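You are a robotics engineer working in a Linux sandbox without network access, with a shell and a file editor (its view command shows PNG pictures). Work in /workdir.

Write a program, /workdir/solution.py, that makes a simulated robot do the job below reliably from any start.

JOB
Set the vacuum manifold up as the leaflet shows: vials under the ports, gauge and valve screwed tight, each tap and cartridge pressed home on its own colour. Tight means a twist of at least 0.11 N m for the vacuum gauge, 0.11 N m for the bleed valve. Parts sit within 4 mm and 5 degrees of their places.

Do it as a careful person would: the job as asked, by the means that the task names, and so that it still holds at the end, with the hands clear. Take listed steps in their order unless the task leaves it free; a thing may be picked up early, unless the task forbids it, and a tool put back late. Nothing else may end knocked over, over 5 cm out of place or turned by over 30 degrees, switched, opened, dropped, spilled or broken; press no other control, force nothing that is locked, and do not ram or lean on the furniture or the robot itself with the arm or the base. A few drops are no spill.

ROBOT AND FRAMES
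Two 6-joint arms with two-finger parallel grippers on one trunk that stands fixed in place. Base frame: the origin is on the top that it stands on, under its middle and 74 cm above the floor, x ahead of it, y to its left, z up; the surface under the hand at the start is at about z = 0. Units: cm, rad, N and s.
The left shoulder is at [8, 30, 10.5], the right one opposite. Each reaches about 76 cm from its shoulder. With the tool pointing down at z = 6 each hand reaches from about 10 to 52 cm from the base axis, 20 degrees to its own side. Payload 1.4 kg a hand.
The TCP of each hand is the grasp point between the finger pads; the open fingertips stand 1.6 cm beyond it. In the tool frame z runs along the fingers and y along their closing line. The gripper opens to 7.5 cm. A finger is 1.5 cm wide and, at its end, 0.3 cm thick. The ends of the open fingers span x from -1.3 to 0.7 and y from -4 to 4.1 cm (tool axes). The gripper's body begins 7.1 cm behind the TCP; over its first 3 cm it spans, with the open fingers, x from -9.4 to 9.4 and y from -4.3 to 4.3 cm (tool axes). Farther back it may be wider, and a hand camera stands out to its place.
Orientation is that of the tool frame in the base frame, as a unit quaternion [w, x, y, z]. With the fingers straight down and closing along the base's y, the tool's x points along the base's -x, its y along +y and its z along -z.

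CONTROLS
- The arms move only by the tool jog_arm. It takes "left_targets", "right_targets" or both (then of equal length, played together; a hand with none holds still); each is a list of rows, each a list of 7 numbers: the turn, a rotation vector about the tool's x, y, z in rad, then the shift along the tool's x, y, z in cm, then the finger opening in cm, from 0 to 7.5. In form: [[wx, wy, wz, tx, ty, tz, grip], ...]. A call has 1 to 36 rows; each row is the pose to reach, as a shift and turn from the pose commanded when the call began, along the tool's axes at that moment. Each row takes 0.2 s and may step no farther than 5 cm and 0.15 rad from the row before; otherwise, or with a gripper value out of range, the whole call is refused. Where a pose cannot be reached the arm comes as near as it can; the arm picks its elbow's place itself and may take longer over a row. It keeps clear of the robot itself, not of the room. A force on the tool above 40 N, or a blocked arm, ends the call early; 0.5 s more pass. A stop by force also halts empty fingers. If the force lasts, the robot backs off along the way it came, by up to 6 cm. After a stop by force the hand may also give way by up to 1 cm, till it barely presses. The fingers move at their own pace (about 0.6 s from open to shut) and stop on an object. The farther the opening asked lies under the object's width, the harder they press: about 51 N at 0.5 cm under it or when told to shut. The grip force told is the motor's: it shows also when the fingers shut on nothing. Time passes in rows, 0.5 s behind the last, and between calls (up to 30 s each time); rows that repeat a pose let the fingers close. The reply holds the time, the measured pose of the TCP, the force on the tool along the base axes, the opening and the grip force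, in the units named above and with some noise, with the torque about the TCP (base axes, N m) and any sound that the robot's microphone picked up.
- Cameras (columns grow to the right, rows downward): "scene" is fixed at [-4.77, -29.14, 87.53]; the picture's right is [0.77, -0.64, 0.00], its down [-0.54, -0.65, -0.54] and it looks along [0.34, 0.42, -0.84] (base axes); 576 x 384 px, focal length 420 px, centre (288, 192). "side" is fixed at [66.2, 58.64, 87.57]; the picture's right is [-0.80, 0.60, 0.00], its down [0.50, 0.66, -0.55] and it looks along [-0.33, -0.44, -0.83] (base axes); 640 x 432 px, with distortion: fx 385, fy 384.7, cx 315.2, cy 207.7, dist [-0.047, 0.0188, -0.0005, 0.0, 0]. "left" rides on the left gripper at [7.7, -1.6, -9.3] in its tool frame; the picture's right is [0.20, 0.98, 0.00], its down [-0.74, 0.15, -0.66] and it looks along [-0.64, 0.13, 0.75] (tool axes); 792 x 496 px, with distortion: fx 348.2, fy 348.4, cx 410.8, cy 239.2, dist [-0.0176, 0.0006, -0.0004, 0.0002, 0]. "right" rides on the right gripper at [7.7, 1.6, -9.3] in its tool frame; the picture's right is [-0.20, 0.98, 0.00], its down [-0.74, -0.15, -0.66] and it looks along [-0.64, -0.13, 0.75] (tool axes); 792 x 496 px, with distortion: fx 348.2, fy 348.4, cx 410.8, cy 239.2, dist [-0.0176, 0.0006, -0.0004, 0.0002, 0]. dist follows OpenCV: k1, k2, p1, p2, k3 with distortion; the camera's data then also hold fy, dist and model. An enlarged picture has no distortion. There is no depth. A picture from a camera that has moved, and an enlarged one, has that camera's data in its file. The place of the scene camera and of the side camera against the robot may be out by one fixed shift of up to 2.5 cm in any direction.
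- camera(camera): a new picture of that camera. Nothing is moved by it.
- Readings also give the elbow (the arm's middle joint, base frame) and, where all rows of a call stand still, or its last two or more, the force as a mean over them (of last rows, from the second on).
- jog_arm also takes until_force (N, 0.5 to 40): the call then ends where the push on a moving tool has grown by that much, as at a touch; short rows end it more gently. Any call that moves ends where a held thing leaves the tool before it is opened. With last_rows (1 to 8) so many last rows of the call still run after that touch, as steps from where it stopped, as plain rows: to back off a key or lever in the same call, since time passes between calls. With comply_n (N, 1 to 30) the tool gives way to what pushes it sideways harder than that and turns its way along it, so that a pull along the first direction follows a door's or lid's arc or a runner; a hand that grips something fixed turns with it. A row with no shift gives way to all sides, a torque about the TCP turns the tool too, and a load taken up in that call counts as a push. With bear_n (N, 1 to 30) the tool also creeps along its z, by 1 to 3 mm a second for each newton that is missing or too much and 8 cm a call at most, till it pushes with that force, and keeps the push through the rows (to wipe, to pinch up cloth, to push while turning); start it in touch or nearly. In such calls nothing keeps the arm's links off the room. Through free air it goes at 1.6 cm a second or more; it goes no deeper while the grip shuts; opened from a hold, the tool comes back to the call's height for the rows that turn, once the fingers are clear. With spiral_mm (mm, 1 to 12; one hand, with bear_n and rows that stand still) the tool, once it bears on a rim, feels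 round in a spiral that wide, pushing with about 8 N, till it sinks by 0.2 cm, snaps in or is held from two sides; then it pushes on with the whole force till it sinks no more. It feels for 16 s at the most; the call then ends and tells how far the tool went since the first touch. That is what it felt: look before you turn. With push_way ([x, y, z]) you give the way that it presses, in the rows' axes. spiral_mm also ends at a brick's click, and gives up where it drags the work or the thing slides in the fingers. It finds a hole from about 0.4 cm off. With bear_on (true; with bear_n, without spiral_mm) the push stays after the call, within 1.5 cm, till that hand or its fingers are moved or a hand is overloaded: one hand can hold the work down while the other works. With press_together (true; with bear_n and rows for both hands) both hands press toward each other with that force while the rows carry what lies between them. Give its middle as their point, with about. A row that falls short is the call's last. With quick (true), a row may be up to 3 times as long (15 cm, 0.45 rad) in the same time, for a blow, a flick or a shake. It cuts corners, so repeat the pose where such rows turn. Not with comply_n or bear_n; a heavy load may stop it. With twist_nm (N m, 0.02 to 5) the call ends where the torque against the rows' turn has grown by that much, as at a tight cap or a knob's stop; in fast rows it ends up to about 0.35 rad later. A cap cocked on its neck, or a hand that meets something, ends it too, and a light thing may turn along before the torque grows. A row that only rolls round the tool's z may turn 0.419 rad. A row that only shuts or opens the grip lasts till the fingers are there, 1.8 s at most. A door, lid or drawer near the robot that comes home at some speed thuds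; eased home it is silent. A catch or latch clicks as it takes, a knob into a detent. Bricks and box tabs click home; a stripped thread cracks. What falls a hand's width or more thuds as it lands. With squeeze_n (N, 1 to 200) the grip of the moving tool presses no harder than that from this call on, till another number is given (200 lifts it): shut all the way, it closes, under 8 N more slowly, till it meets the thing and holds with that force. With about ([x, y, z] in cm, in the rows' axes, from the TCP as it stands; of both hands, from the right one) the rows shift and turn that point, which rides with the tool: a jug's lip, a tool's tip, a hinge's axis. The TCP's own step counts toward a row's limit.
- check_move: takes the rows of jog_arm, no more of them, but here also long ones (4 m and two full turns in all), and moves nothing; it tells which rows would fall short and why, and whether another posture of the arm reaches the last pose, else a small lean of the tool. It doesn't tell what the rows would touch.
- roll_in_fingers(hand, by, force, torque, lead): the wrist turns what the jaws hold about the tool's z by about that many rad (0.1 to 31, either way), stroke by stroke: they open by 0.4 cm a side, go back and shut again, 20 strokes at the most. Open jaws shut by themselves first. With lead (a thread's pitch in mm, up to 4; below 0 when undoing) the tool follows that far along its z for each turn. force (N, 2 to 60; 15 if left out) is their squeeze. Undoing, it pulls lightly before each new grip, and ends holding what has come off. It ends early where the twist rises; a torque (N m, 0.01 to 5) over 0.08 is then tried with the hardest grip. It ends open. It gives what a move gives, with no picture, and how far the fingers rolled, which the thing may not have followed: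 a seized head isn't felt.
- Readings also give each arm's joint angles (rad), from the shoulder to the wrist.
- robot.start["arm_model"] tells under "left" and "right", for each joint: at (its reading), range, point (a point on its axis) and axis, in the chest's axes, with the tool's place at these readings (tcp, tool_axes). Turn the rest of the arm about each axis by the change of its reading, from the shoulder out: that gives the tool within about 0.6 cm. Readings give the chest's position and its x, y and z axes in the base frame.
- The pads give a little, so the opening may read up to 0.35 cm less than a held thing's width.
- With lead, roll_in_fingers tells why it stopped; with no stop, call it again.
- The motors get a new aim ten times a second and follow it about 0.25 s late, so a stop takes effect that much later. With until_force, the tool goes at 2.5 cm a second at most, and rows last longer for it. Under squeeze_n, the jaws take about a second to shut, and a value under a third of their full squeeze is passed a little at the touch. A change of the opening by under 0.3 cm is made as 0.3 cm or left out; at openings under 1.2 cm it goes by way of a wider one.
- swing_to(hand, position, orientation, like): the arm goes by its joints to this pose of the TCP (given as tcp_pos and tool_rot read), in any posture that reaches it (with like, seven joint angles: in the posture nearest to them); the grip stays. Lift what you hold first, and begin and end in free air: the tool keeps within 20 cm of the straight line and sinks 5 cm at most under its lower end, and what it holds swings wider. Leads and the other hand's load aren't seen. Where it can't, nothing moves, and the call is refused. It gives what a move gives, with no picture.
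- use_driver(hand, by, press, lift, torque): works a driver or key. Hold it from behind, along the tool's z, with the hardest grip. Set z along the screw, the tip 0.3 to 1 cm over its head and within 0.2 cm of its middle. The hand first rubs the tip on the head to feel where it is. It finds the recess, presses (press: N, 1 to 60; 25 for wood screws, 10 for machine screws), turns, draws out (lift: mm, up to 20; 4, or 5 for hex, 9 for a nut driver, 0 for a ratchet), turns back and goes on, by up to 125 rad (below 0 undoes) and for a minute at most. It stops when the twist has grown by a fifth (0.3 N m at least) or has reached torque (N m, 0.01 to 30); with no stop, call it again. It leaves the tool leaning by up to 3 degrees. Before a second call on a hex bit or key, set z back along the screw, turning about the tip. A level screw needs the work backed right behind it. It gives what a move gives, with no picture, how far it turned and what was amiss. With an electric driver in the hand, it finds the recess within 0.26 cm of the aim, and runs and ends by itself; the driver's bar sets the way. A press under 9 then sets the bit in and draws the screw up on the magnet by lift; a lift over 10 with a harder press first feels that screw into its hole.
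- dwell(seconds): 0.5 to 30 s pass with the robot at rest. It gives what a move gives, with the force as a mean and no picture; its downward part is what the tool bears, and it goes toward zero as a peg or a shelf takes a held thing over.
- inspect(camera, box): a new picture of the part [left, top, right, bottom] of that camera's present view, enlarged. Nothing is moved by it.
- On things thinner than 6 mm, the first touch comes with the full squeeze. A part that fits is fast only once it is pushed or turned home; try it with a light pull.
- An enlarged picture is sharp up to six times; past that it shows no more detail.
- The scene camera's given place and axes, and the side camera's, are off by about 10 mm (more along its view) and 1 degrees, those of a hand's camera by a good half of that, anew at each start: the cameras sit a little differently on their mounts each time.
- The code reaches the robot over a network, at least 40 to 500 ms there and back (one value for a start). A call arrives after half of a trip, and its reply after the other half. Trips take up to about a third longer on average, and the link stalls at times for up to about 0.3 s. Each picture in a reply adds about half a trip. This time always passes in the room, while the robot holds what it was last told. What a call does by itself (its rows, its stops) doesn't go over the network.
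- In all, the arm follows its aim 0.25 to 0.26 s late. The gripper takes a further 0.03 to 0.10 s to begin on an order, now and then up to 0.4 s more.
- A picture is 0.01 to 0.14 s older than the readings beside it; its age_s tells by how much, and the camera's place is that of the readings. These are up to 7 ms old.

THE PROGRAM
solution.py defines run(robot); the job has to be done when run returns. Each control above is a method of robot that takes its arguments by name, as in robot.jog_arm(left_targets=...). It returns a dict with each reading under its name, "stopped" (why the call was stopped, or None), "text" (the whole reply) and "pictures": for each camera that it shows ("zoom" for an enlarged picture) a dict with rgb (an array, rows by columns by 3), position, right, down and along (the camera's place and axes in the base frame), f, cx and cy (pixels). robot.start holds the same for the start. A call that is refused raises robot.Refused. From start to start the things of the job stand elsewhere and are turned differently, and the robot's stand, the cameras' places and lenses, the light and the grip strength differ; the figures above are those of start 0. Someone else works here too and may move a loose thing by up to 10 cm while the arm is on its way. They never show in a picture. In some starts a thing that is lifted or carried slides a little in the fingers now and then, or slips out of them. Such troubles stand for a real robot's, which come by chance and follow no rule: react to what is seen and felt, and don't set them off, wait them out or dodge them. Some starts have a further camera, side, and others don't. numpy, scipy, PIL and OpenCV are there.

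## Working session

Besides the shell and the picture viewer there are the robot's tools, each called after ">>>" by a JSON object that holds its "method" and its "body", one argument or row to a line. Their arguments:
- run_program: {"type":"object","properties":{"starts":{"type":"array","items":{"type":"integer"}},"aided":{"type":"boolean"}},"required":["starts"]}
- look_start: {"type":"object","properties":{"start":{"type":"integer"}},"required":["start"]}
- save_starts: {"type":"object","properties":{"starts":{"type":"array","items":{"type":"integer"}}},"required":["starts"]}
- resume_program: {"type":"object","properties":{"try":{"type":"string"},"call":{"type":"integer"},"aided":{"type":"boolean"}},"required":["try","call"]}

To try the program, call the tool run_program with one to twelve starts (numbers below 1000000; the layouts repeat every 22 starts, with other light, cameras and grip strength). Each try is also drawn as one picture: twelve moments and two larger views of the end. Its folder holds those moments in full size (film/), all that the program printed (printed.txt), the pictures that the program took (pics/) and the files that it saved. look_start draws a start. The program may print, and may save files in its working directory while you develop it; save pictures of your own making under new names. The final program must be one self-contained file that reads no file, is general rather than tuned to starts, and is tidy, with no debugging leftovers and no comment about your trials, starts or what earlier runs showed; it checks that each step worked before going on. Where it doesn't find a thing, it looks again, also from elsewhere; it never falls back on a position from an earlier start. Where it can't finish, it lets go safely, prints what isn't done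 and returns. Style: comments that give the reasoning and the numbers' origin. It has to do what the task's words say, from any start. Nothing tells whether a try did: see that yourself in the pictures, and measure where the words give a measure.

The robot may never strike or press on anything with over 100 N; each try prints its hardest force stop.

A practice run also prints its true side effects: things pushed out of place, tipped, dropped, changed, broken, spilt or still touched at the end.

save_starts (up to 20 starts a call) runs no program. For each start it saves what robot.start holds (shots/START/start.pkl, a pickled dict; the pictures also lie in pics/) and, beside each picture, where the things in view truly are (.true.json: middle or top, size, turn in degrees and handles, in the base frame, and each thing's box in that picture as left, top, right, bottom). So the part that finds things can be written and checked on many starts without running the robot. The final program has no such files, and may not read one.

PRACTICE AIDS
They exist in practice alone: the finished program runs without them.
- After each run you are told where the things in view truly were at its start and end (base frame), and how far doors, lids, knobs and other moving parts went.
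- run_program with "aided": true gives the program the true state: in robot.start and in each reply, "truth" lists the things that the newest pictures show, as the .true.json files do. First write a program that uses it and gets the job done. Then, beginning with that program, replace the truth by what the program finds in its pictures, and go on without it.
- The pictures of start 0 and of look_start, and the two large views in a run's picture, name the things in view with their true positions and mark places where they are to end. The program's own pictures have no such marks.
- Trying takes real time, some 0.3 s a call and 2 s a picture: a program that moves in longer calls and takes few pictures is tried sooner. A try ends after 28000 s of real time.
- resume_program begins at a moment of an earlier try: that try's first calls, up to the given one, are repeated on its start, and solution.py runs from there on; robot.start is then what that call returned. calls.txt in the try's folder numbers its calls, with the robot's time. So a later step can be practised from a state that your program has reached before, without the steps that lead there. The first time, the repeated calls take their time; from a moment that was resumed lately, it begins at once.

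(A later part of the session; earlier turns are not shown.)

```bash
cd /workdir; cat src/m_job.py
```

```text
from l_fit import *  #dev
from harness import save, STATE, Tap  #dev
import traceback  #dev


# ======================================================================================
# Pressing home and screwing tight
# ======================================================================================

HOME = 0.08         # cm. A tap or a cartridge that has not snapped in rests 0.1 to 0.2 cm too high; the cameras tell 0.04.
TWIST = 0.18        # N m beyond the joints' friction: well over the 0.11 asked for, as that friction varies by 0.04
# The jaws slip at a twist of about 0.7 x squeeze x radius, and so cannot strip a thread.
SLIP, MOST_SLIP = 0.26, 0.45


class Fastener(Fitter):
    unheard = 0         # snaps that are missing although everything has been pressed again

    def unlatched(self):
        """How many of the taps and cartridges that count as set are not, going by the snaps and the pops."""
        return sum(t.kind in PRESSED for t in self.built) - self.sounds.snaps + len(self.sounds.pops) - self.unheard

    def has_snapped(self, part):
        """Its own snap was heard, and not that of the tap under it, taking again."""
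        return part.snaps > 0 and self.unlatched() < 0

    def press(self, arm):
        """Push the load till it snaps in. Tell whether it is in its hole; then it is let go, or it might lift the cover.

        It takes at 18 to 25 N, and only if the push is straight. The robot counts an arm that stays wound up so far
        as blocked, so the hard pushes are short. The last ones rock the part, in case it is not as upright as it looks."""
        part, is_in = arm.load, True
        foot, upright, lean = inv(part.grip)[:3, 3], self.aim_for(arm, arm.tool), np.zeros(3)
        pushes = [([8], 0)] + [([force, force, 8], 0) for force in (18, 23, 27, 31)] + [([29, 29, 8], 0.03)] * 4
        part.presses += 1

        def posture(lean):
            return arm.model.solve(shift(apply(arm.tool, foot)) @ pose(rot(lean) @ upright[:3, :3]) @ shift(-foot))[0]

        try:
            for k, (forces, rock) in enumerate(pushes):
                on_rim = k > 3 and self.from_seat(arm)[2] > 0.55
                if self.has_snapped(part) or on_rim or rock and part.snaps:
                    break
                self.check_load(arm)
                snaps = self.sounds.snaps
                with contextlib.suppress(Stopped):
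                    arm.push(forces, foot, posture(lean + rock * rot(k * PI / 2 * EZ) @ EX))
                    lean += 0.5 * np.clip(to_twist(upright @ inv(arm.tool))[:3], -0.03, 0.03) * (rock == 0)
                part.snaps += self.sounds.snaps - snaps
                part.cleared = len(self.sounds.pops) if k > 3 else part.cleared
                log("   press", forces[0], "of", round(arm.strength(arm.q, foot)), self.from_seat(arm), arm.force, "lean", np.degrees(to_twist(arm.tool @ inv(upright))[:3]).round(1), "open", arm.opening, "snaps", part.snaps)  #dev
            with contextlib.suppress(Stopped):
                arm.push([1.5], foot, posture(lean))
            log("   eased", self.from_seat(arm), arm.force)  #dev
            if not self.has_snapped(part):
                sight = self.measure(arm, part)
                is_in = sight.aside < 0.3 and sight.height < 0.5
                part.snaps *= is_in
        finally:
            if is_in:
                self.let_go(arm, upright @ inv(part.grip))
        return is_in

    def review(self):
        """If a push fit has come out, have one stack after the other pressed again, the nearest to the sound first."""
        bases, pops = [self.places[t].base for t in self.built if t is not self.tank], self.sounds.pops
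        suspects = [t for t in self.built if t.kind in PRESSED and t not in bases and t.cleared < len(pops)]
        if self.unlatched() > 0 and suspects:
            self.built.remove(min(suspects, key=lambda t: norm(t.pose[:2, 3] - pops[-1][:2])))
            log("SUSPECT", [t.name for t in suspects if t not in self.built])  #dev
        elif self.unlatched() > 0:
            self.unheard += self.unlatched()

    def arc(self, arm, tool, axis, angles, opening):
        """Postures in which the tool has turned by these angles round an upright axis, and which of them are free."""
        tools = shift(axis) @ turn(EZ, angles) @ shift(-axis) @ tool
        Q, reach = arm.model.solve(tools, 2)
        free = (reach > 0.07) & (arm.model.solve(shift(0, 0, 1) @ tools, 1)[1] > 0.04)
        if free.any():
            free[free] = self.world.room(arm, Q[free], opening, 0.5, [*self.fittings, *self.arms.values()])[0] > 0.3
        return Q, free & (np.abs(np.diff(Q, axis=0, prepend=Q[:1])).max(1) < 0.4)

    def start_thread(self, arm):
        """Turn the load as far as the grip that brought it lets it be turned, so that it stands safely."""
        foot = apply(arm.tool, inv(arm.load.grip)[:3, 3])
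        Q, free = self.arc(arm, shift(0, 0, -0.8) @ arm.tool, foot, -0.1 * np.arange(30), arm.opening)
        Q = Q[:np.argmin(np.r_[free, False])]
        try:
            if len(Q):
                arm.follow(Q, False)
            log("   turned", len(Q) * 0.1, self.from_seat(arm), arm.force)  #dev
            arm.push([1], PAD)
        finally:
            self.let_go(arm)

    def best_stroke(self, part):
        """How far the part can be turned clockwise in one go, and the arm and the grip at the start of that."""
        grips, angles, strokes = GRIPS[part.kind], -0.13 * np.arange(75), []
        M = shift(part.pose[:3, 3])
        for arm, k in itertools.product(self.arms.values(), np.flatnonzero((grips.slants < 1) & (grips.costs < 0.25))):
            free = self.arc(arm, M @ grips.poses[k], M[:3, 3], angles, grips.widths[k] + 1.8)[1]
            for first in np.flatnonzero(free & ~np.r_[False, free[:-1]]):
                count = np.argmin(np.r_[free[first:], False])
                spare = max(count - 24, 0) // 2
                angle, grip = 0.13 * (count - 2 * spare - 1), turn(EZ, angles[first + spare]) @ grips.poses[k]
                tried = sum(side == arm.side and norm(to_twist(inv(M @ grip) @ tool)[:3]) < 0.3 for side, tool in part.failed)
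                strokes.append((np.log(angle + 0.01) - 1.2 * grips.slants[k] - grips.costs[k] - tried, angle, arm, grip))
        if not strokes or max(s[1] for s in strokes) < 0.3:
            raise NoWay(f"there is no room to turn the {part.name}")
        return max(strokes, key=lambda s: s[0])[1:]

    def screw(self, part):
        """Turn a fitting that stands in its boss, stroke by stroke, till it has borne the twist in two grips running."""
        angle, arm, grip = self.best_stroke(part)
        log("   strokes", arm.side, round(angle, 2), np.degrees(angle_between(grip[:3, 2], -EZ)).round())  #dev
        radius = HOLDS[part.kind][0]
        part.width, opening = 2 * radius, 2 * radius + 1.8
        angles = np.linspace(0, -angle, int(angle / 0.12) + 3)
        tools = shift(part.pose[:3, 3]) @ turn(EZ, [0, -angle / 2, -angle]) @ grip
        part.failed.append((arm.side, tools[0]))
        self.reach(arm, shift(0, 0, 2.5) @ tools[0], opening)
        self.watch(arm, part, tools)
        frictions, slip, passed, borne = [0.07], SLIP, 0, 0
        try:
            for n in range(int(32 / angle) + 8):        # the thread takes 16 to 19 rad
                sight = self.measure(arm, part)
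                if not sight.marks:
                    raise Displaced("the manifold is not where it was seen")
                if not sight.found or sight.aside > 0.35 or sight.tilt > 0.2:
                    part.pose = None
                    raise Trouble(f"the {part.name} does not stand in its boss")
                if borne >= 2 and sight.height < 0.13:
                    return self.done(part)
                axis = np.r_[self.places[part].pose[:2, 3], part.pose[2, 3]]
                tool = shift(axis) @ grip
                if n:       # the way back, with open jaws, tells how much of the torque that is read is friction
                    arm.follow(self.arc(arm, tool, axis, angles[:passed][::-1], opening)[0])
                    frictions.append(abs(arm.torque[2]))
                else:
                    arm.move(tool, 0.45)
                arm.settle(tool, PAD, 0.15, 3)
                arm.set_grip(0, slip / (0.007 * radius))
                if not is_between_jaws(arm, part):
                    raise Trouble(f"the jaws have not shut on the {part.name}")
                # Aiming 0.6 cm too low presses the thread in with about 3 N.
                Q = self.arc(arm, shift(0, 0, -np.clip(2 * sight.height, 0, 0.6)) @ tool, axis, angles, opening)[0]
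                # Jaws that slip for long walk off the part, so near the end the twist is read every half radian.
                passed, twists = 0, []
                for piece in np.array_split(Q, int(angle / (0.55 if sight.height < 0.2 else 1.5)) + 1):
                    arm.follow(piece, False)
                    passed, twists = passed + len(piece), twists + [arm.torque[2] - np.median(frictions)]
                    if twists[-1] > TWIST:
                        break
                log("   stroke", n, "slip", round(slip, 2), "open", arm.opening, "twist", np.array(twists), "friction", round(frictions[-1], 2), "force", arm.force)  #dev
                arm.set_grip(opening)
                borne = borne + 1 if twists[-1] > TWIST else 0
                if not borne and sight.height < 0.06 and twists[-1] > 0.4 * TWIST:      # the jaws slip too early
                    slip = min(1.25 * slip, MOST_SLIP)
            raise Trouble(f"the {part.name} does not get tight")
        finally:
            arm.set_grip(opening)
            if part.pose is not None:
                self.draw_off(arm, part)

    def done(self, part):
        """Note that a part is in its place. What is fast stands exactly on its seat."""
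        log("SET", part.name)  #dev
        if part.kind in FASTENED:
            seat = self.places[part].pose
            part.pose = seat @ turn(EZ, yaw_of(inv(seat) @ part.pose))
        self.built.append(part)
        self.manifold_is_fresh = False


# ======================================================================================
# The job
# ======================================================================================

def clearance(grips, M):
    """For each grip on a thing at M, the height of the hand's lowest point, from the side where that is highest."""
    balls, heights = hand_balls("left", round(grips.widths.max() + 0.9, 1)), []
    for tools in M @ grips.turns[:, None] @ grips.poses:
        low = (tools[:, 2, :3] @ balls[:, :3].T + tools[:, 2, 3:] - balls[:, 3] - 0.3 * (balls[:, 3] > 1)).min(1)
        heights.append(np.where(np.abs(tools[:, 2, 1]) < 0.45, low, -9))
    return np.max(heights, 0)


def releases(thing, grips, rest):
    """For each grip, the pose at which to let a thing go so that it settles into the pose rest, and the cost of that.
    Where the hand would meet the bench first, a part that is to lie is tipped a little or sinks the last millimetres."""
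    lies = thing.kind in KINDS and abs(rest[2, 2]) < 0.9
    tips = np.array([0, 0.1, -0.1, 0.2, -0.2, 0.3, -0.3] if lies else [0])
    poses = np.array([shift(0, 0, -foot_height(thing, M)) @ M for M in turn(EY, tips) @ rest])
    rises = np.maximum(0.06 - np.array([clearance(grips, M) for M in poses]), 0)
    costs = np.where(rises < (1 if lies else 0.01), 3 * rises + 6 * np.abs(tips)[:, None], np.inf)
    k = costs.argmin(0)
    return shift(np.outer(rises[k, np.arange(len(k))], EZ)) @ poses[k], costs.min(0)


@functools.cache
def rests_of(thing):
    """Each way to rest on the bench, with the cost of leaving the thing so from each grip, and the grips that take it so."""
    grips = GRIPS[thing.kind]
    return [(rest, releases(thing, grips, rest)[1] + (n > 0), clearance(grips, rest) > 0)      # the first is the safest
            for n, rest in enumerate(KINDS[thing.kind].poses if thing.kind in KINDS else [np.eye(4)])]


TANK_SHIFT = 3.6        # cm. The tank may end up to 5 cm from where it stood, and the work nudges it by some millimetres.


class Job(Fastener):
    def __init__(self, robot):
        super().__init__(robot)
        self.tank_is_settled = False

    def weakness(self, arm, part, Q):
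        """What it costs if a part that is to be pressed home is held so that the arm cannot press hard."""
        if part.kind not in PRESSED:
            return 0
        return np.clip((36 - arm.strength(Q, PAD)) / 4, 0, 6) + 4 * arm.is_cramped(Q + 26 * arm.wind(Q, PAD))

    def putting(self, arm, part):
        place = self.places[part]
        mouth = apply(place.pose, EZ * place.depth)

        def drawbacks(tools, Q):
            # The hand's own camera has to look down on the place.
            steep = unit(apply(tools, arm.model.mount[:3, 3]) - mouth)[:, 2]
            return np.interp(steep, [0, 0.15, 0.45], [6 if part.kind in KINDS else 2.5, 2.5, 0]) + self.weakness(arm, part, Q)

        return Options(self.world, arm, part, place.pose, False, place.lift, extra=drawbacks)

    def put_costs(self, part):
        """For each arm, what it costs to set a part in with each grip. Any will do for one that has no place yet."""
        if self.places[part].base not in self.built:
            return {arm: GRIPS[part.kind].costs for arm in self.arms.values()}
        holder, part.holder = part.holder, None
        costs = {arm: self.putting(arm, part).cost + GRIPS[part.kind].costs for arm in self.arms.values()}
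        part.holder = holder
        return costs

    def prospects(self, part):
        """As put_costs, but with a grip that does not suit its place the part may be put down and taken anew, twice."""
        costs = self.put_costs(part)
        for _ in range(2):
            best = np.minimum(*costs.values())
            onward = np.min([np.minimum(leaving + best[takes].min(initial=20), 20) for _, leaving, takes in rests_of(part)], 0)
            costs = {arm: np.minimum(cost, onward + 4.5 + 3 * part.regrips + GRIPS[part.kind].costs) for arm, cost in costs.items()}
        return costs

    def plan(self, part, costs=None):
        """The cost, the arm to take the part with, and what each grip will cost later on."""
        costs = costs or self.prospects(part)
        return min(((self.best_grip(arm, part, later).cost, arm, later) for arm, later in costs.items()), key=lambda plan: plan[0])

    def plan_aside(self, part):
        """As plan, for a part that is only to be put elsewhere."""
        return self.plan(part, {arm: GRIPS[part.kind].costs for arm in self.arms.values()})

    @contextlib.contextmanager
    def as_if_set(self, parts):
        """For a look ahead: these parts are in their places meanwhile."""
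        before, built = [(part.pose, part.last_pose) for part in parts], self.built
        for part in parts:
            part.pose, self.built = self.places[part].pose, self.built + [part]
< truncated lines 267-312 >
... 0.2 * grasp.cost, arm, grasp, way)] * bool(grasp.cost < 20 and effort < present - 1)
        log("EFFORT", round(present, 1), [(round(c[0], 1), c[1].side, c[3]) for c in choices])  #dev
        if not choices:
            return
        _, arm, grasp, way = min(choices, key=lambda choice: choice[0])
        before, tank.width = tank.pose, grasp.width
        self.reach(arm, shift(0, 0, 3) @ grasp.tool, 3.4)
        try:
            self.close_on(arm, tank, grasp.tool, HOLDS["tank"][3])
            start, aim = arm.tool, shift(EZ) @ grasp.tool
            arm.move(aim, 0.35, False)
            for _ in range(2):      # the second pull makes up for what the arm has given way
                aim = shift((way - (arm.tool - start)[:3, 3]) * [0.9, 0.9, 0]) @ aim
                arm.move(aim, 0.3, False)
                log("   drawn", (arm.tool - start)[:3, 3], arm.force, arm.opening)  #dev
            drawn = shift((arm.tool - start)[:3, 3] * [1, 1, 0])
            arm.move(drawn @ grasp.tool, 0.3, False)
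            before = drawn @ before
        finally:
            tank.pose = before
            arm.set_grip(3.4)
            self.draw_off(arm, tank)
        self.seek_manifold()

    def free_spots(self, arm, part, count):
        """Random level poses on the bench that have room for the part, the roomiest more often."""
        P = self.bench_points()
        tank = box(*(span(half + 3) for half in TANK_HALF), (0, TANK_TOP)).moved(self.tank.pose)
        solids = self.world.fixed + self.world.solids([part]) + [tank]
        room = np.min([s.gap(P) - 3 * (s.centre[2] + s.extent[2] > 5) for s in solids], 0)
        far = norm(P[:, :2] - [8, 30 * SIDES[arm.side]], axis=1)
        size = 12.5 if part.kind not in KINDS else 5.5 if part.kind in ("cartridge", "vial") else 3.5
        weight = (np.clip(room - size + 1, 0, 5) + 1e-6) * (far > 14) * (far < 55) * (norm(P, axis=1) > 19)
        return shift(RANDOM.choice(P, count, p=weight / weight.sum()) * [1, 1, 0]) @ turn(EZ, RANDOM.uniform(-PI, PI, count))

    def stage(self, arm):
        """Put the load down where one of the hands can take it in a better grip."""
        part, found = arm.load, []
        part.regrips += 1
        later = self.prospects(part)
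        for n, (rest, _, takes) in enumerate(rests_of(part)):
            (released,), (risk,) = releases(part, present_grip(part), rest)
            least, costs = min(cost[takes].min(initial=np.inf) for cost in later.values()), []
            if risk + (n > 0) + least + 2 >= min((f[0] for f in found), default=np.inf):
                continue
            for spot in self.free_spots(arm, part, 250):
                down = Options(self.world, arm, part, spot @ released, False, 3)
                if np.isfinite(down.cost[0]):
                    again = min((Options(self.world, each, part, spot @ rest, True, 4, takes & (cost < least + 4)).cost + cost).min()
                                for each, cost in later.items())
                    costs.append(down.cost[0] + min(again, least + 10) + 0.02 * norm(spot[:3, 3] - arm.tool[:3, 3]))
                    found.append((costs[-1] + risk + (n > 0), down.tool[0], spot @ rest))
                    if np.sum(np.array(costs) < least + 6) >= 8 or len(costs) >= 40:
                        break
        if not found:
            return self.put_back(arm)
        cost, tool, M = min(found, key=lambda f: f[0])
        log("stage", part.name, len(found), "cost", round(cost, 1), middle_of(part, M), "slope", round(M[2, 2], 2))  #dev
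        self.put_down(arm, tool, M)

    def fit_in(self, arm, tool):
        part = arm.load
        part.failed.append((arm.side, tool))
        part.misses += 1
        if part.kind in PRESSED:
            self.set_in(arm, tool, self.press)
            return self.accept(arm, part)
        (self.set_in if part.kind in KINDS else self.lower_plate)(arm, tool)
        if part.kind in BOSSES:
            return self.start_thread(arm)
        if part.kind == "vial":     # a push would wedge it beside the lower hole, which it finds by itself
            self.sink(arm, 1.3)
            arm.settle(shift(0, 0, 1.3) @ self.aim_for(arm, tool), inv(part.grip)[:3, 3], 0.1, 2, 0.15, False)
            arm.move(shift(0, 0, 0.25) @ self.aim_for(arm, tool), 0.35, False)
            log("   down", self.from_seat(arm), "force", arm.force)  #dev
        arm.push([0], PAD)
        self.let_go(arm, self.aim_for(arm, arm.tool) @ inv(part.grip))
        self.accept(arm, part)

    def accept(self, arm, part):
        """Look whether a part that was let go sits in its place."""
        place, sight = self.places[part], self.measure(arm, part)
        if self.has_snapped(part):      # that tells more than the pictures
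            return self.done(part)
        if not sight.found:
            self.watch(arm, part, [arm.tool])
            sight = self.measure(arm, part)
        if part.kind in PRESSED:        # without a snap, it takes three hard presses to be sure
            sits = sight.height < 0.3 if part.snaps else part.presses >= 3 and sight.height < HOME
        else:       # a vial's height is hard to see; one that has caught on the rack's middle plate stands 0.8 cm too high
            sits = sight.height < (0.55 if part.kind == "vial" else 0.45)
        if not sight.found and part.kind != "vial":
            part.pose = None
        aside, tilt = (0.4, 0.12) if part.kind in KINDS else (0.9, 0.04)        # a plate is compared with the faint glass
        if part.pose is None or not sits or sight.aside > aside or sight.tilt > tilt:
            raise Trouble(f"the {part.name} does not sit in its place")
        if part.kind not in KINDS:
            self.move_manifold(flat(*part.pose[:2, 3], yaw_of(part.pose)) @ inv(flat(*place.pose[:2, 3], yaw_of(place.pose))))
        self.done(part)

    def has_entered(self, part):
        """Whether a part that is to be fastened stands in its hole. It may be fast, so it must not be lifted."""
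        if part.pose is None or part.kind not in FASTENED:
            return False
        sight = Sight(inv(self.places[part].pose) @ part.pose)
        return self.has_snapped(part) or sight.aside < 0.35 and sight.height < self.places[part].depth + 0.15 and sight.tilt < 0.2

    def fasten(self, part):
        if part.kind in BOSSES:
            return self.screw(part)
        if self.has_snapped(part):
            return self.done(part)
        costs = {arm: np.minimum(cost, 12) for arm, cost in self.put_costs(part).items()}
        arm = min(costs, key=lambda arm: self.best_grip(arm, part, costs[arm], 1).cost)
        self.grasp(arm, part, costs[arm], 1)
        self.watch(arm, part, [arm.tool])
        self.measure(arm, part)
        if self.press(arm):
            self.accept(arm, part)

    def examine(self, part):
        """Look closely at a part that was found near its place, to tell whether it stands in it."""
        if part.kind in FASTENED and self.places[part].base in self.built \
                and norm(part.pose[:3, 3] - self.places[part].pose[:3, 3]) < 1.5:
            for arm in self.arms.values():
                self.watch(arm, part, [arm.tool])
            for _ in range(2):
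                self.measure(self.nearest(part.pose[:3, 3]), part)

    def seek(self, part):
        """Look for a part round where it was last, on the manifold too, and then on the whole bench."""
        bench = self.bench_points()
        lid = apply(self.tank.pose, lattice([-10, -5, 0], [10, 5, 0], 2.5).reshape(-1, 3))
        lid[:, 2] = TANK_TOP + 2 if self.cover in self.built else TANK_FLOOR + RACK_TOP + 0.8
        everywhere = np.vstack([bench, lid])
        areas = [] if part.last_pose is None else [everywhere[norm(everywhere[:, :2] - part.last_pose[:2, 3], axis=1) < 14]]
        for P in areas + [bench]:
            self.pictures = []
            if P is bench:
                for side in SIDES:
                    self.look_over(P, side, 5)
            else:
                self.look_at(P, 3 if part.kind in KINDS else 4, distance=(24, 45) if part.kind in KINDS else (32, 48))
            self.search([part], P, 3 if part.kind in KINDS else 2)
            if part.pose is not None:
                return self.examine(part)
        raise Trouble(f"the {part.name} was not found")

    def seek_manifold(self):
        """The plate that was last set in shows better than the glass."""
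        for arm in self.arms.values():
            if arm.load in (self.rack, self.cover):     # it would hide the view
                self.put_back(arm)
        top = next(t for t in (self.cover, self.rack, self.tank) if t in self.built)
        before, self.pictures = top.pose, []
        P = before[:3, 3] + lattice([-12, -12, 4], [12, 12, 4], 3).reshape(-1, 3)
        self.look_at(P, 4, distance=(32, 48), elevation=(40, 90), but=self.built)
        try:
            self.search([top], P, 2, 0 if top is self.tank else before[2, 3])
        finally:
            now, top.pose = top.pose, before
        if now is None:
            raise Trouble("the manifold was not found")
        # Its ends look alike, but nobody has turned it round.
        self.move_manifold(now @ turn(EZ, PI * (np.cos(yaw_of(now) - yaw_of(before)) < 0)) @ inv(before))
        self.manifold_is_fresh = True

    def loose(self):
        return [t for t in (self.rack, self.cover, *self.parts) if t not in self.built and t.pose is not None]

    def hemmed_in(self):
        """A part that lies so near the tank that the cover would keep the hands from it."""
        near = [t for t in self.loose() if t.kind in KINDS and min(s.gap(middle_of(t)) for s in self.tank.solids) < 10]
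        with self.as_if_set([self.cover]):
            costs = [self.plan_aside(t)[0] for t in near]
        return [t for t, cost in zip(near, costs) if cost > 5 and self.plan_aside(t)[0] < cost - 1.5]

    def advance(self, parts):
        """Do the next thing toward setting these parts in."""
        for arm in self.arms.values():
            if arm.load is not None:
                options = self.putting(arm, arm.load) if arm.load in parts and arm.load.misses < 2 else None
                return self.fit_in(arm, options.tool[0]) if options and np.isfinite(options.cost[0]) else self.stage(arm)
        if not self.tank_is_settled:
            self.tank_is_settled = True
            return self.make_reachable()
        for part in filter(self.has_entered, parts):
            return self.fasten(part)
        for part in self.hemmed_in() if self.cover in parts else ():
            log("HEMMED", part.name)  #dev
            return self.take(self.plan_aside(part)[1], part, GRIPS[part.kind].costs)
        parts, plans = self.most_pressing(parts), []
        for part in parts:
            if part.pose is not None and not any(plan[0] < 5 for plan in plans):
                plans.append((*self.plan(part), part))
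        if all(np.isinf(plan[0]) for plan in plans):
            for part in parts:
                if part.pose is None:
                    return self.seek(part)
            # What is left lies too close to other things: clear the nearest of these away.
            middle = middle_of(parts[0])
            near = sorted((min(s.gap(middle) for s in t.solids), n, t) for n, t in enumerate(self.loose()) if t is not parts[0])
            plans = [(cost + gap, arm, later, t) for gap, _, t in near[:3] if gap < 9 for cost, arm, later in [self.plan_aside(t)]]
        cost, arm, later, part = min(plans, key=lambda plan: plan[0], default=(np.inf,) * 4)
        if np.isinf(cost):
            name, parts[0].pose = parts[0].name, None       # a new look may show that it lies otherwise
            raise NoWay(f"no grip on the {name}")
        log("PLAN", part.name, round(cost, 1))  #dev
        self.take(arm, part, later)

    def recover(self, trouble):
        for arm in self.arms.values():
            if arm.adrift:
                arm.set_grip(arm.grip)      # for a reading of the jaws at rest
                arm.anchor()
            part = arm.load
            if part is not None and not is_between_jaws(arm, part):
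                part.pose = arm.tool @ inv(part.grip)
                part.holder = arm.load = part.pose = None
                arm.set_grip(min(part.width + 1.5, 7.5))
        if isinstance(trouble, Displaced):
            self.seek_manifold()
        elif isinstance(trouble, (Stopped, NoWay)):        # most often the other arm was too near
            for arm in sorted(self.arms.values(), key=lambda arm: -arm.tool[2, 3]):
                if arm.load is None:
                    self.park(arm)

    def steps(self):
        """In the leaflet's order."""
        if STATE.get("short"):  #dev
            return [self.rack], [self.cover], self.taps[:3], self.cartridges[:3]  #dev
        return [self.rack], self.vials, [self.cover], self.fittings, self.taps, self.cartridges

    def left(self):
        """What is still to be set in, step by step."""
        return [parts for step in self.steps() if (parts := [part for part in step if part not in self.built])]

    def work(self):
        """Go on till all is done, or till 24 moves running have set nothing more in. A part needs two or three."""
        trouble, most, idle = None, 0, 0
        while self.left() and idle < 24:
            if STATE["clock"] > STATE["until"]:  #dev
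                break  #dev
            try:
                save(self, f"s{STATE['calls']}")  #dev
                self.recover(trouble)
                trouble = None
                self.advance(self.left()[0])
            except (Trouble, ValueError, IndexError) as error:      # the latter two from a fit that has broken down
                log("TROUBLE", error if isinstance(error, Trouble) else traceback.format_exc())  #dev
                trouble = error
            self.review()
            most, idle = max(most, len(self.built)), 0 if len(self.built) > most else idle + 1

    def withdraw(self):
        """Put down what is still held, and take both hands clear of the work."""
        for arm in 2 * sorted(self.arms.values(), key=lambda arm: arm.load is not None):
            try:
                self.recover(None)
                if arm.load is not None:
                    self.stage(arm)
                self.park(arm)
            except Trouble as trouble:
                print("While leaving:", trouble)


def run(robot):
    robot = Tap(robot)  #dev
    job = Job(robot)
    try:
        job.look_round()
        log("missing", [t.name for t in job.world.things.values() if t.pose is None])  #dev
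        save(job, "survey")  #dev
        job.work()
    except Trouble as trouble:
        print("Giving up:", trouble)
    except Exception:  #dev
        log(traceback.format_exc())  #dev
    finally:
        job.withdraw()
    left = [part.name for parts in job.left() for part in parts]
    print("Not done: " + ", ".join(left) if left else "The manifold is set up.")
    log("END", left)  #dev
```

```bash
cd /workdir; sed -n 262,316p src/m_job.py; cat src/l_fit.py
```

```text
    def as_if_set(self, parts):
        """For a look ahead: these parts are in their places meanwhile."""
        before, built = [(part.pose, part.last_pose) for part in parts], self.built
        for part in parts:
            part.pose, self.built = self.places[part].pose, self.built + [part]
        try:
            yield
        finally:
            self.built = built
            for part, poses in zip(parts, before):
                part.pose, part.last_pose = poses

    def effort(self, part):
        """What it would cost to set a part in that lay in the open: 1 to 5 where its place is in good reach."""
        return min(cost[rests_of(part)[0][2]].min() for cost in self.prospects(part).values())

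    def most_pressing(self, parts):
        """These parts, or the one of them that has to go first because the others would bar the way to its place."""
        if parts[0].kind not in PRESSED:
            return parts
        with self.as_if_set(parts):
            crowded = {part: self.effort(part) for part in parts}
        hard = {part: self.effort(part) for part in parts if crowded[part] > 4.5}
        barred = [part for part in hard if crowded[part] > hard[part] + 1.5]
        return [max(barred, key=hard.get)] if barred else parts

    def worst_effort(self, move):
        """That of the parts at the manifold's ends, were the tank moved so."""
        before, worst = self.tank.pose, 0
        self.tank.pose = move @ before
        with contextlib.ExitStack() as ahead:
            ahead.enter_context(self.as_if_set([self.rack, self.cover]))
            for step in (self.fittings, self.taps, self.cartridges):
                worst = max(worst, self.effort(step[0]), self.effort(step[-1]))
                ahead.enter_context(self.as_if_set(step))
        self.tank.pose = before
        return worst

    def make_reachable(self):
        """A port next to one arm's foot is too near for that arm and too far for the other. Then the empty tank is drawn
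        a little way off by a wall, which is lifted by a hair so that the tank cannot tip."""
        tank, choices = self.tank, []
        present, walls = self.worst_effort(np.eye(4)), unit(GRIPS["tank"].poses[:, :3, 3] * [1, 1, 0])
        for outward in (EX, EY, -EX, -EY) if present > 6 else ():
            way = TANK_SHIFT * tank.pose[:3, :3] @ outward
            swept = apply(shift(np.outer([0.5, 1], way)) @ tank.pose, tank.balls[:, :3])
            if room_between(self.world.fixed + self.world.solids([tank]), swept, tank.balls[:, 3], 1).min() > 0.7:
                costs, effort = np.where(walls @ outward > 0.9, GRIPS["tank"].costs, np.inf), self.worst_effort(shift(way))
                for arm in self.arms.values():
                    grasp = self.best_grip(arm, tank, costs, 2, lambda tools, Q: 99 * (inverse(arm.side, shift(way) @ tools)[1] < 0.07))
                    choices += [(effort + 0.2 * grasp.cost, arm, grasp, way)] * bool(grasp.cost < 20 and effort < present - 1)
        log("EFFORT", round(present, 1), [(round(c[0], 1), c[1].side, c[3]) for c in choices])  #dev
        if not choices:
            return
        _, arm, grasp, way = min(choices, key=lambda choice: choice[0])
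from k_hands import *  #dev


# ======================================================================================
# Setting a part into its place, watched by both hands' cameras
# ======================================================================================

PRESSED = ("tap", "cartridge")
FASTENED = ("gauge", "valve", *PRESSED)
# The glass shows too faintly to aim a plate within its play of 0.16 cm. So it goes in as a lid goes into a box: one corner
# dips in, slides to the end wall, its long side is let in and slides to the long wall, and then the rest is let in.
# For each stage: how far that corner is past its place, along and across; the two slopes; its height over the rim.
DIP = np.array([[-0.7, -0.7, 0.06, 0.12, 0.7], [-0.7, -0.7, 0.06, 0.12, -0.7], [0.4, -0.7, 0.06, 0.12, -0.7],
                [0.4, -0.7, 0, 0.12, -0.7], [0.15, 0.45, 0, 0.12, -0.7], [0.15, 0.45, 0, 0, -1.1]])
CORNERS = np.array([[10.3 * s, 4.8 * t, 0] for s in (-1, 1) for t in (-1, 1)])


class Displaced(Trouble):
    """The manifold has to be found anew."""


class Place:
    """Where a part belongs: on base, at seat in that thing's frame. marks: the things that show where the seat is.
    Heights above the seat: at depth its foot meets the mouth, and at lift it is free. Lower than inside, and no farther
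    aside than play, it has found the hole."""

    def __init__(self, base, seat, inside, play, depth, lift, marks):
        self.base, self.seat, self.marks = base, seat, marks
        self.inside, self.play, self.depth, self.lift = inside, play, depth, lift

    @property
    def pose(self):
        return self.base.pose @ self.seat


class Sight:
    """A part's pose in its seat's frame, the marks that were seen, and how well each of the two cameras showed it."""

    def __init__(self, offset, marks=(), own=0.0, watcher=0.0):
        self.marks, self.found, self.sure = marks, max(own, watcher) > 0, watcher > 0.45 or own > 0.7
        self.aside, self.height, self.tilt = norm(offset[:2, 3]), offset[2, 3], angle_between(offset[:3, 2], EZ)


# Three twists are unknown: of a part in the jaws, of the manifold, and of the watcher's camera against the holder's.
# x: their mean. P: their covariance. scores: of the fits that have gone into it, by thing and camera.
Belief = collections.namedtuple("Belief", "x P scores")


class Fitter(Hands):
    def __init__(self, robot):
        super().__init__(robot)
        self.built, self.manifold_is_fresh = [self.tank], False
        self.make_places()

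    def make_places(self):
        tank, rack, cover = self.tank, self.rack, self.cover
        self.places = {rack: Place(tank, shift(0, 0, TANK_FLOOR), 8.6, 0.9, TANK_TOP - TANK_FLOOR, 10.4, [tank]),
                       cover: Place(tank, shift(0, 0, TANK_TOP - COVER_UNDER), 1.1, 0.9, COVER_UNDER, 3.5, [tank, rack])}
        for vial, tap, cartridge, port in zip(self.vials, self.taps, self.cartridges, PORTS):
            self.places[vial] = Place(rack, shift(*port, VIAL_SEAT), 3.5, 0.45, RACK_TOP - VIAL_SEAT, 9.5, [rack])
            self.places[tap] = Place(cover, flat(*port, -PI / 2, PORT_TOP - 0.63), 0.42, 0.25, 0.63, 2.1, [cover])
            # A cartridge is so tight that a light touch leaves it in the tap's funnel, which is 0.23 cm wider than its tip.
            self.places[cartridge] = Place(tap, shift(0, 0, 3.58 - 0.85), 0.95, 0.19, 0.85, 2.3, [cover, tap])
        for fitting in self.fittings:       # a thread sinks in so little that its place has to tell
            self.places[fitting] = Place(cover, shift(*BOSSES[fitting.kind], BOSS_TOP - SCREWED_IN), 0.52, 0.2, 0.56, 2.1, [cover])

    def move_manifold(self, move):
        for thing in self.built:
            thing.pose = move @ thing.pose

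    def watch(self, arm, part, tools):
        """Bring the other hand to where its camera shows the part's place, while this one goes through these poses."""
        place = self.places[part]
        if part.kind in KINDS:
            P = apply(place.pose, EZ * place.depth) + np.r_[np.outer([0.25, 0.8, 1.5, 2.2], EZ), circle(0, 0, 0.1, 1.2, 4)[:, :3]]
        else:
            P = apply(self.tank.pose, rectangle(span(11.5), span(6), TANK_TOP + 0.3, 4, 2)[:, :3])
        arm.planned = list(arm.model.solve(np.array(tools))[0])
        own = unit(arm.model.camera(arm.planned[0])[:3, 3] - P.mean(0)) * [1, 1, 0]

        def merit(sides):
            # This hand's camera cannot tell how far along its view a thing lies; the watcher has to, from the side.
            across = np.abs(np.cross(sides, own)[:, 2]) / max(norm(own), 0.3)
            lowest = 0.2 if part.kind in KINDS else 0.45        # only from above does a plate show how it is turned
            return (0.35 + across) * (1 - 0.4 * sides[:, 2] ** 2) * np.clip((sides[:, 2] - lowest) / 0.1 + 1, 0, 1)

        try:
            self.post(arm.mate, P, arm.solids(arm.planned[0]) + self.world.fixed + self.world.opaque([part]), merit)
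        finally:
            arm.planned = []

    def believe(self, belief, arm, part, M, thing, picture, far=0.0, pivot=0.0):
        """Narrow a belief down by the fit of one thing to one picture, as a Kalman filter does.
        M: where the part was thought to be. pivot: start the fit as if the part had turned so far between the pads."""
        (x, P, scores), place = belief, self.places[part]
        start = M if thing is part else thing.pose
        J, to_thing = np.zeros((6, 18)), adjoint(inv(start) @ place.pose)
        J[:, :6] = np.eye(6) * (thing is part)
        J[:, 6:12], J[:, 12:] = to_thing * (thing is not part), to_thing * (picture.side != arm.side)
        expected = start @ from_twist(J @ x)
        # One picture is not to be believed beyond the shapes' own errors: 1 % in depth, 0.015 cm across.
        aim = middle_of(part, M) if thing is part else apply(place.pose, EZ * place.depth)
        ray = aim - picture.pose[:3, 3]
        noise = spread(0.7 if thing.kind in KINDS else 0.15, [0.015, 0.015, 0.008 * norm(ray)])
        S = J @ P @ J.T + covariance_in(start, frame(ray, [0.3, 0.5, 0.1], aim), noise)
        covers = part.holder is arm and thing is not part and part.kind != "vial"
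        guess = expected @ part.grip @ shift(PAD) @ turn(EY, pivot) @ shift(-PAD) @ inv(part.grip) if pivot else expected
        result = self.sought(thing, guess, picture, S, far, 0.8 if thing is part else 0.5,
                             part.shape.placed(M @ from_twist(x[:6])) * covers)
        change = to_twist(inv(expected) @ result.pose)
        surprise = change @ np.linalg.solve(S, change)
        # The farther a fit lies from what was expected, the better it has to be.
        if result.score < 0.3 + min(surprise / 80, 0.2) or result.seen <= 12:
            return belief
        gain = P @ J.T @ np.linalg.inv(S)
        P = P - gain @ (S - np.linalg.inv(np.linalg.inv(S) + result.info)) @ gain.T
        return Belief(x + gain @ change, P, {**scores, (thing, picture.side): result.score})

    def measure(self, arm, part, loose=1.0):
        """Picture the part and its place from both hands, and tell how it stands against its seat."""
        place, held = self.places[part], part.holder is arm
        seat, mouth = place.pose, apply(place.pose, EZ * place.depth)
        M = arm.tool @ inv(part.grip) if held else part.pose
        if part.kind in KINDS:
            view = np.array([mouth, middle_of(part, M), M[:3, 3]])
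            own, other = self.close_up(arm, view, 2.5), self.close_up(arm.mate, view, 3.5)
        else:
            own, other = self.eyes.take(arm), self.eyes.take(arm.mate, mouth, 13)
        M = arm.model.tool(own.q) @ inv(part.grip) if held else M
        P = np.zeros((18, 18))
        P[:6, :6] = covariance_in(np.eye(4), part.grip, IN_JAWS * loose) if held else spread(3, [0.1, 0.1, 0.3])
        P[6:12, 6:12], P[12:, 12:] = spread([0.4, 0.4, 1], [0.25, 0.25, 0.15]) * loose, spread(0.4, 0.25)
        marked = Belief(np.zeros(18), P, {})
        for picture, mark in itertools.product((own, other), place.marks):
            marked = self.believe(marked, arm, part, M, mark, picture, 1.5 * (mark is place.marks[0]))

        def with_part(belief, first, second, *search):
            return self.believe(self.believe(belief, arm, part, M, part, first, *search), arm, part, M, part, second)

        def scores(belief):
            return [belief.scores.get((part, picture.side), 0) for picture in (own, other)]

        best = with_part(marked, own, other)
        # A camera that looks along a part can be taken in. Then the watcher is asked first, with a wider search.
        P = marked.P.copy()
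        P[:6, :6] *= 2.5 / loose
        for pivot, enough in ((0, 0.8), (0.15, 0.6), (-0.15, 0.6), (0.3, 0.5), (-0.3, 0.5))[:5 if held else 1]:
            if part.kind in KINDS and min(scores(best)) < enough:
                again = with_part(marked._replace(P=P), other, own, 1.0, pivot)
                best = again if sum(scores(again)) > sum(scores(best)) + 0.12 else best
        x = best.x
        self.move_manifold(seat @ from_twist(x[6:12]) @ inv(seat))
        if held:
            part.grip = trued(inv(from_twist(x[:6])) @ part.grip)
        else:
            part.pose = M @ from_twist(x[:6])
        offset = inv(place.pose) @ M @ from_twist(x[:6])
        log("   measure", "part", np.array(scores(best)), *(f"{m.kind} {np.array([best.scores.get((m, p.side), 0) for p in (own, other)])}" for m in place.marks), "grip", tw(x[:6]), "base", tw(x[6:12]), "cam", tw(x[12:]), "\n        offset", offset[:3, 3], "tilt", np.degrees(offset[:2, 2]).round(1), "yaw", round(np.degrees(yaw_of(offset)), 1))  #dev
        return Sight(offset, {thing for thing, _ in best.scores} - {part}, *scores(best))

    def aim_for(self, arm, tool):
        """The tool pose that puts the load on its seat. A round part keeps the turn that it has at the pose tool."""
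        part = arm.load
        seat = self.places[part].pose
        if part.kind in KINDS:
            seat = seat @ turn(EZ, yaw_of(inv(seat) @ tool @ inv(part.grip)))
        return seat @ part.grip

    def from_seat(self, arm):
        """Where the load's foot is in the frame of its seat, by the joints' readings."""
        return (inv(self.places[arm.load].pose) @ arm.tool @ inv(arm.load.grip))[:3, 3]

    def line_up(self, arm, tool):
        """Carry the load to just over its place. Returns the tool's pose at the seat, and the rise to the hover."""
        part, place = arm.load, self.places[arm.load]
        self.reach(arm, shift(0, 0, place.lift) @ tool)
        self.check_load(arm)
        hover = shift(0, 0, min(place.lift, place.depth + 1.4))
        self.watch(arm, part, [hover @ tool, tool])
        # It may have slid on the way. These long things would meet the tank before the cameras have told that.
        seen = part.kind not in FASTENED and self.look_at_load(arm)
        for k in range(3):
            tool = self.aim_for(arm, tool)
            if norm(arm.miss(hover @ tool, inv(part.grip)[:3, 3])) > 0.4:
                arm.move(hover @ tool, 0.6)
            sight = self.measure(arm, part)
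            self.check_load(arm)
            seen = seen or sight.found or self.look_at_load(arm)
            if sight.marks and seen and sight.aside < 0.5 and sight.tilt < 0.06 and sight.height > place.depth + 0.5:
                break
            if not sight.marks and k == 0:
                self.watch(arm, part, [hover @ tool, tool])
            elif not sight.marks and (part.kind in KINDS or not self.manifold_is_fresh):
                raise Displaced("the manifold is not where it was seen")
            elif not sight.marks:
                break
        if not seen or self.from_seat(arm)[2] < place.depth + 0.2:
            raise Trouble(f"the {part.name} cannot be held over its place")
        return tool, hover

    def dip(self, arm, corner):
        """The postures that work a plate into the tank, this corner first, and their least room to the joints' limits."""
        place, (s, t) = self.places[arm.load], np.sign(corner[:2])
        x, y, along, across, z = (np.interp(np.arange(21) / 4, np.arange(6), column) for column in DIP.T)
        M = shift(corner + np.c_[s * x, t * y, place.depth + z]) @ pose(rot(np.c_[-t * across, s * along, 0 * z])) @ shift(-corner)
        Q, reach = arm.model.solve(place.pose @ M @ arm.load.grip)
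        return np.clip(Q, Q_LOW, Q_HIGH), reach.min()

    def lower_plate(self, arm, tool):
        """Set the rack into the tank, or the cover onto it."""
        plate, place = arm.load, self.places[arm.load]
        tool, hover = self.line_up(arm, tool)
        for corner in sorted(CORNERS, key=lambda corner: -self.dip(arm, corner)[1])[:3]:
            Q = self.dip(arm, corner)[0]
            arm.move(arm.model.tool(Q[0]), 0.6)
            arm.follow(Q, False)
            self.look_at_load(arm)      # where it has landed on the rim, it has turned in the jaws
            offset = inv(place.pose) @ arm.tool @ inv(plate.grip)
            log("   dip", corner[:2], "reach", round(self.dip(arm, corner)[1], 2), "corners", apply(offset, CORNERS)[:, 2] - place.depth, "at", offset[:2, 3], round(np.degrees(yaw_of(offset)), 1), "force", arm.force)  #dev
            if apply(offset, CORNERS)[:, 2].max() < place.depth - 0.45:
                # It now bears on two walls, and so tells best where the tank stands.
                self.move_manifold(place.pose @ flat(*offset[:2, 3] - 0.1 * np.sign(corner[:2]), yaw_of(offset)) @ inv(place.pose))
                if self.sink(arm, 0):
                    return
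            arm.move(hover @ self.aim_for(arm, tool), 0.6, False)
            self.measure(arm, plate)
        self.manifold_is_fresh = False
        raise Displaced(f"the {plate.name} does not go in")

    def sink(self, arm, lowest):
        """Lower the load that has entered its place, by stages, so that it bears with little force where it catches."""
        foot, caught = inv(arm.load.grip)[:3, 3], 0
        while caught < 3:
            height = max(self.from_seat(arm)[2] - 2.5, lowest)
            aim = shift(0, 0, height - 0.2 * (height == 0)) @ self.aim_for(arm, arm.tool)
            arm.move(aim, 0.45, False)
            self.check_load(arm)
            log("   sink", round(height, 2), self.from_seat(arm), "force", arm.force)  #dev
            if self.from_seat(arm)[2] > height + 0.6:
                caught += 1
                above = shift(0, 0, self.from_seat(arm)[2] + 0.6) @ self.aim_for(arm, arm.tool)
                arm.move(above, 0.45, False)
                arm.settle(above, foot, 0.08, 3, 0.15, False)
            elif height == lowest:
                return True
        return False

    def set_in(self, arm, tool, confirm=lambda arm: True):
        """Lower the load's foot into its hole. confirm: a last test of whether it is there.

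        A descent ends about 0.12 cm off and the holes take a part from about 0.2 cm off, so now and then it lands
        on the rim. That does no harm: the cameras tell where it has landed, and it is lifted and lowered again."""
        part, place = arm.load, self.places[arm.load]
        pops, drift = len(self.sounds.pops), np.zeros(3)
        tool, hover = self.line_up(arm, tool)
        for k in range(8):
            tool, foot = self.aim_for(arm, tool), inv(part.grip)[:3, 3]
            # Should the cameras be wrong alike each time, later tries feel round the aim.
            aim = shift(0.2 * (k > 2) * np.array([np.cos(2.4 * k), np.sin(2.4 * k), 0]) - drift) @ tool
            if k:
                arm.move(hover @ aim, 0.6, False)
            start = arm.settle(hover @ aim, foot, 0.08, 4, 0.15)
            arm.move(shift(0, 0, place.inside - 0.8) @ aim, 0.35, False)
            drift += 0.4 * (arm.miss(aim, foot) - start - drift) * [1, 1, 0]
            left = self.from_seat(arm)
            log("   peck", k, "start", start, "left", left, "force", arm.force)  #dev
            self.check_load(arm)
            if part.kind == "vial" and left[2] < place.inside - 0.2:        # it cannot be so low outside its hole
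                return
            sight = self.measure(arm, part, 0.5)
            if len(self.sounds.pops) > pops:
                break
            # Where the cameras cannot see the part well, only the last tries are left to chance.
            if sight.height < place.inside and sight.aside < place.play and (sight.sure or k > 3) and confirm(arm):
                return
        arm.move(shift(0, 0, place.lift) @ tool, 0.6, False)
        raise Trouble(f"the {part.name} does not go in")
```

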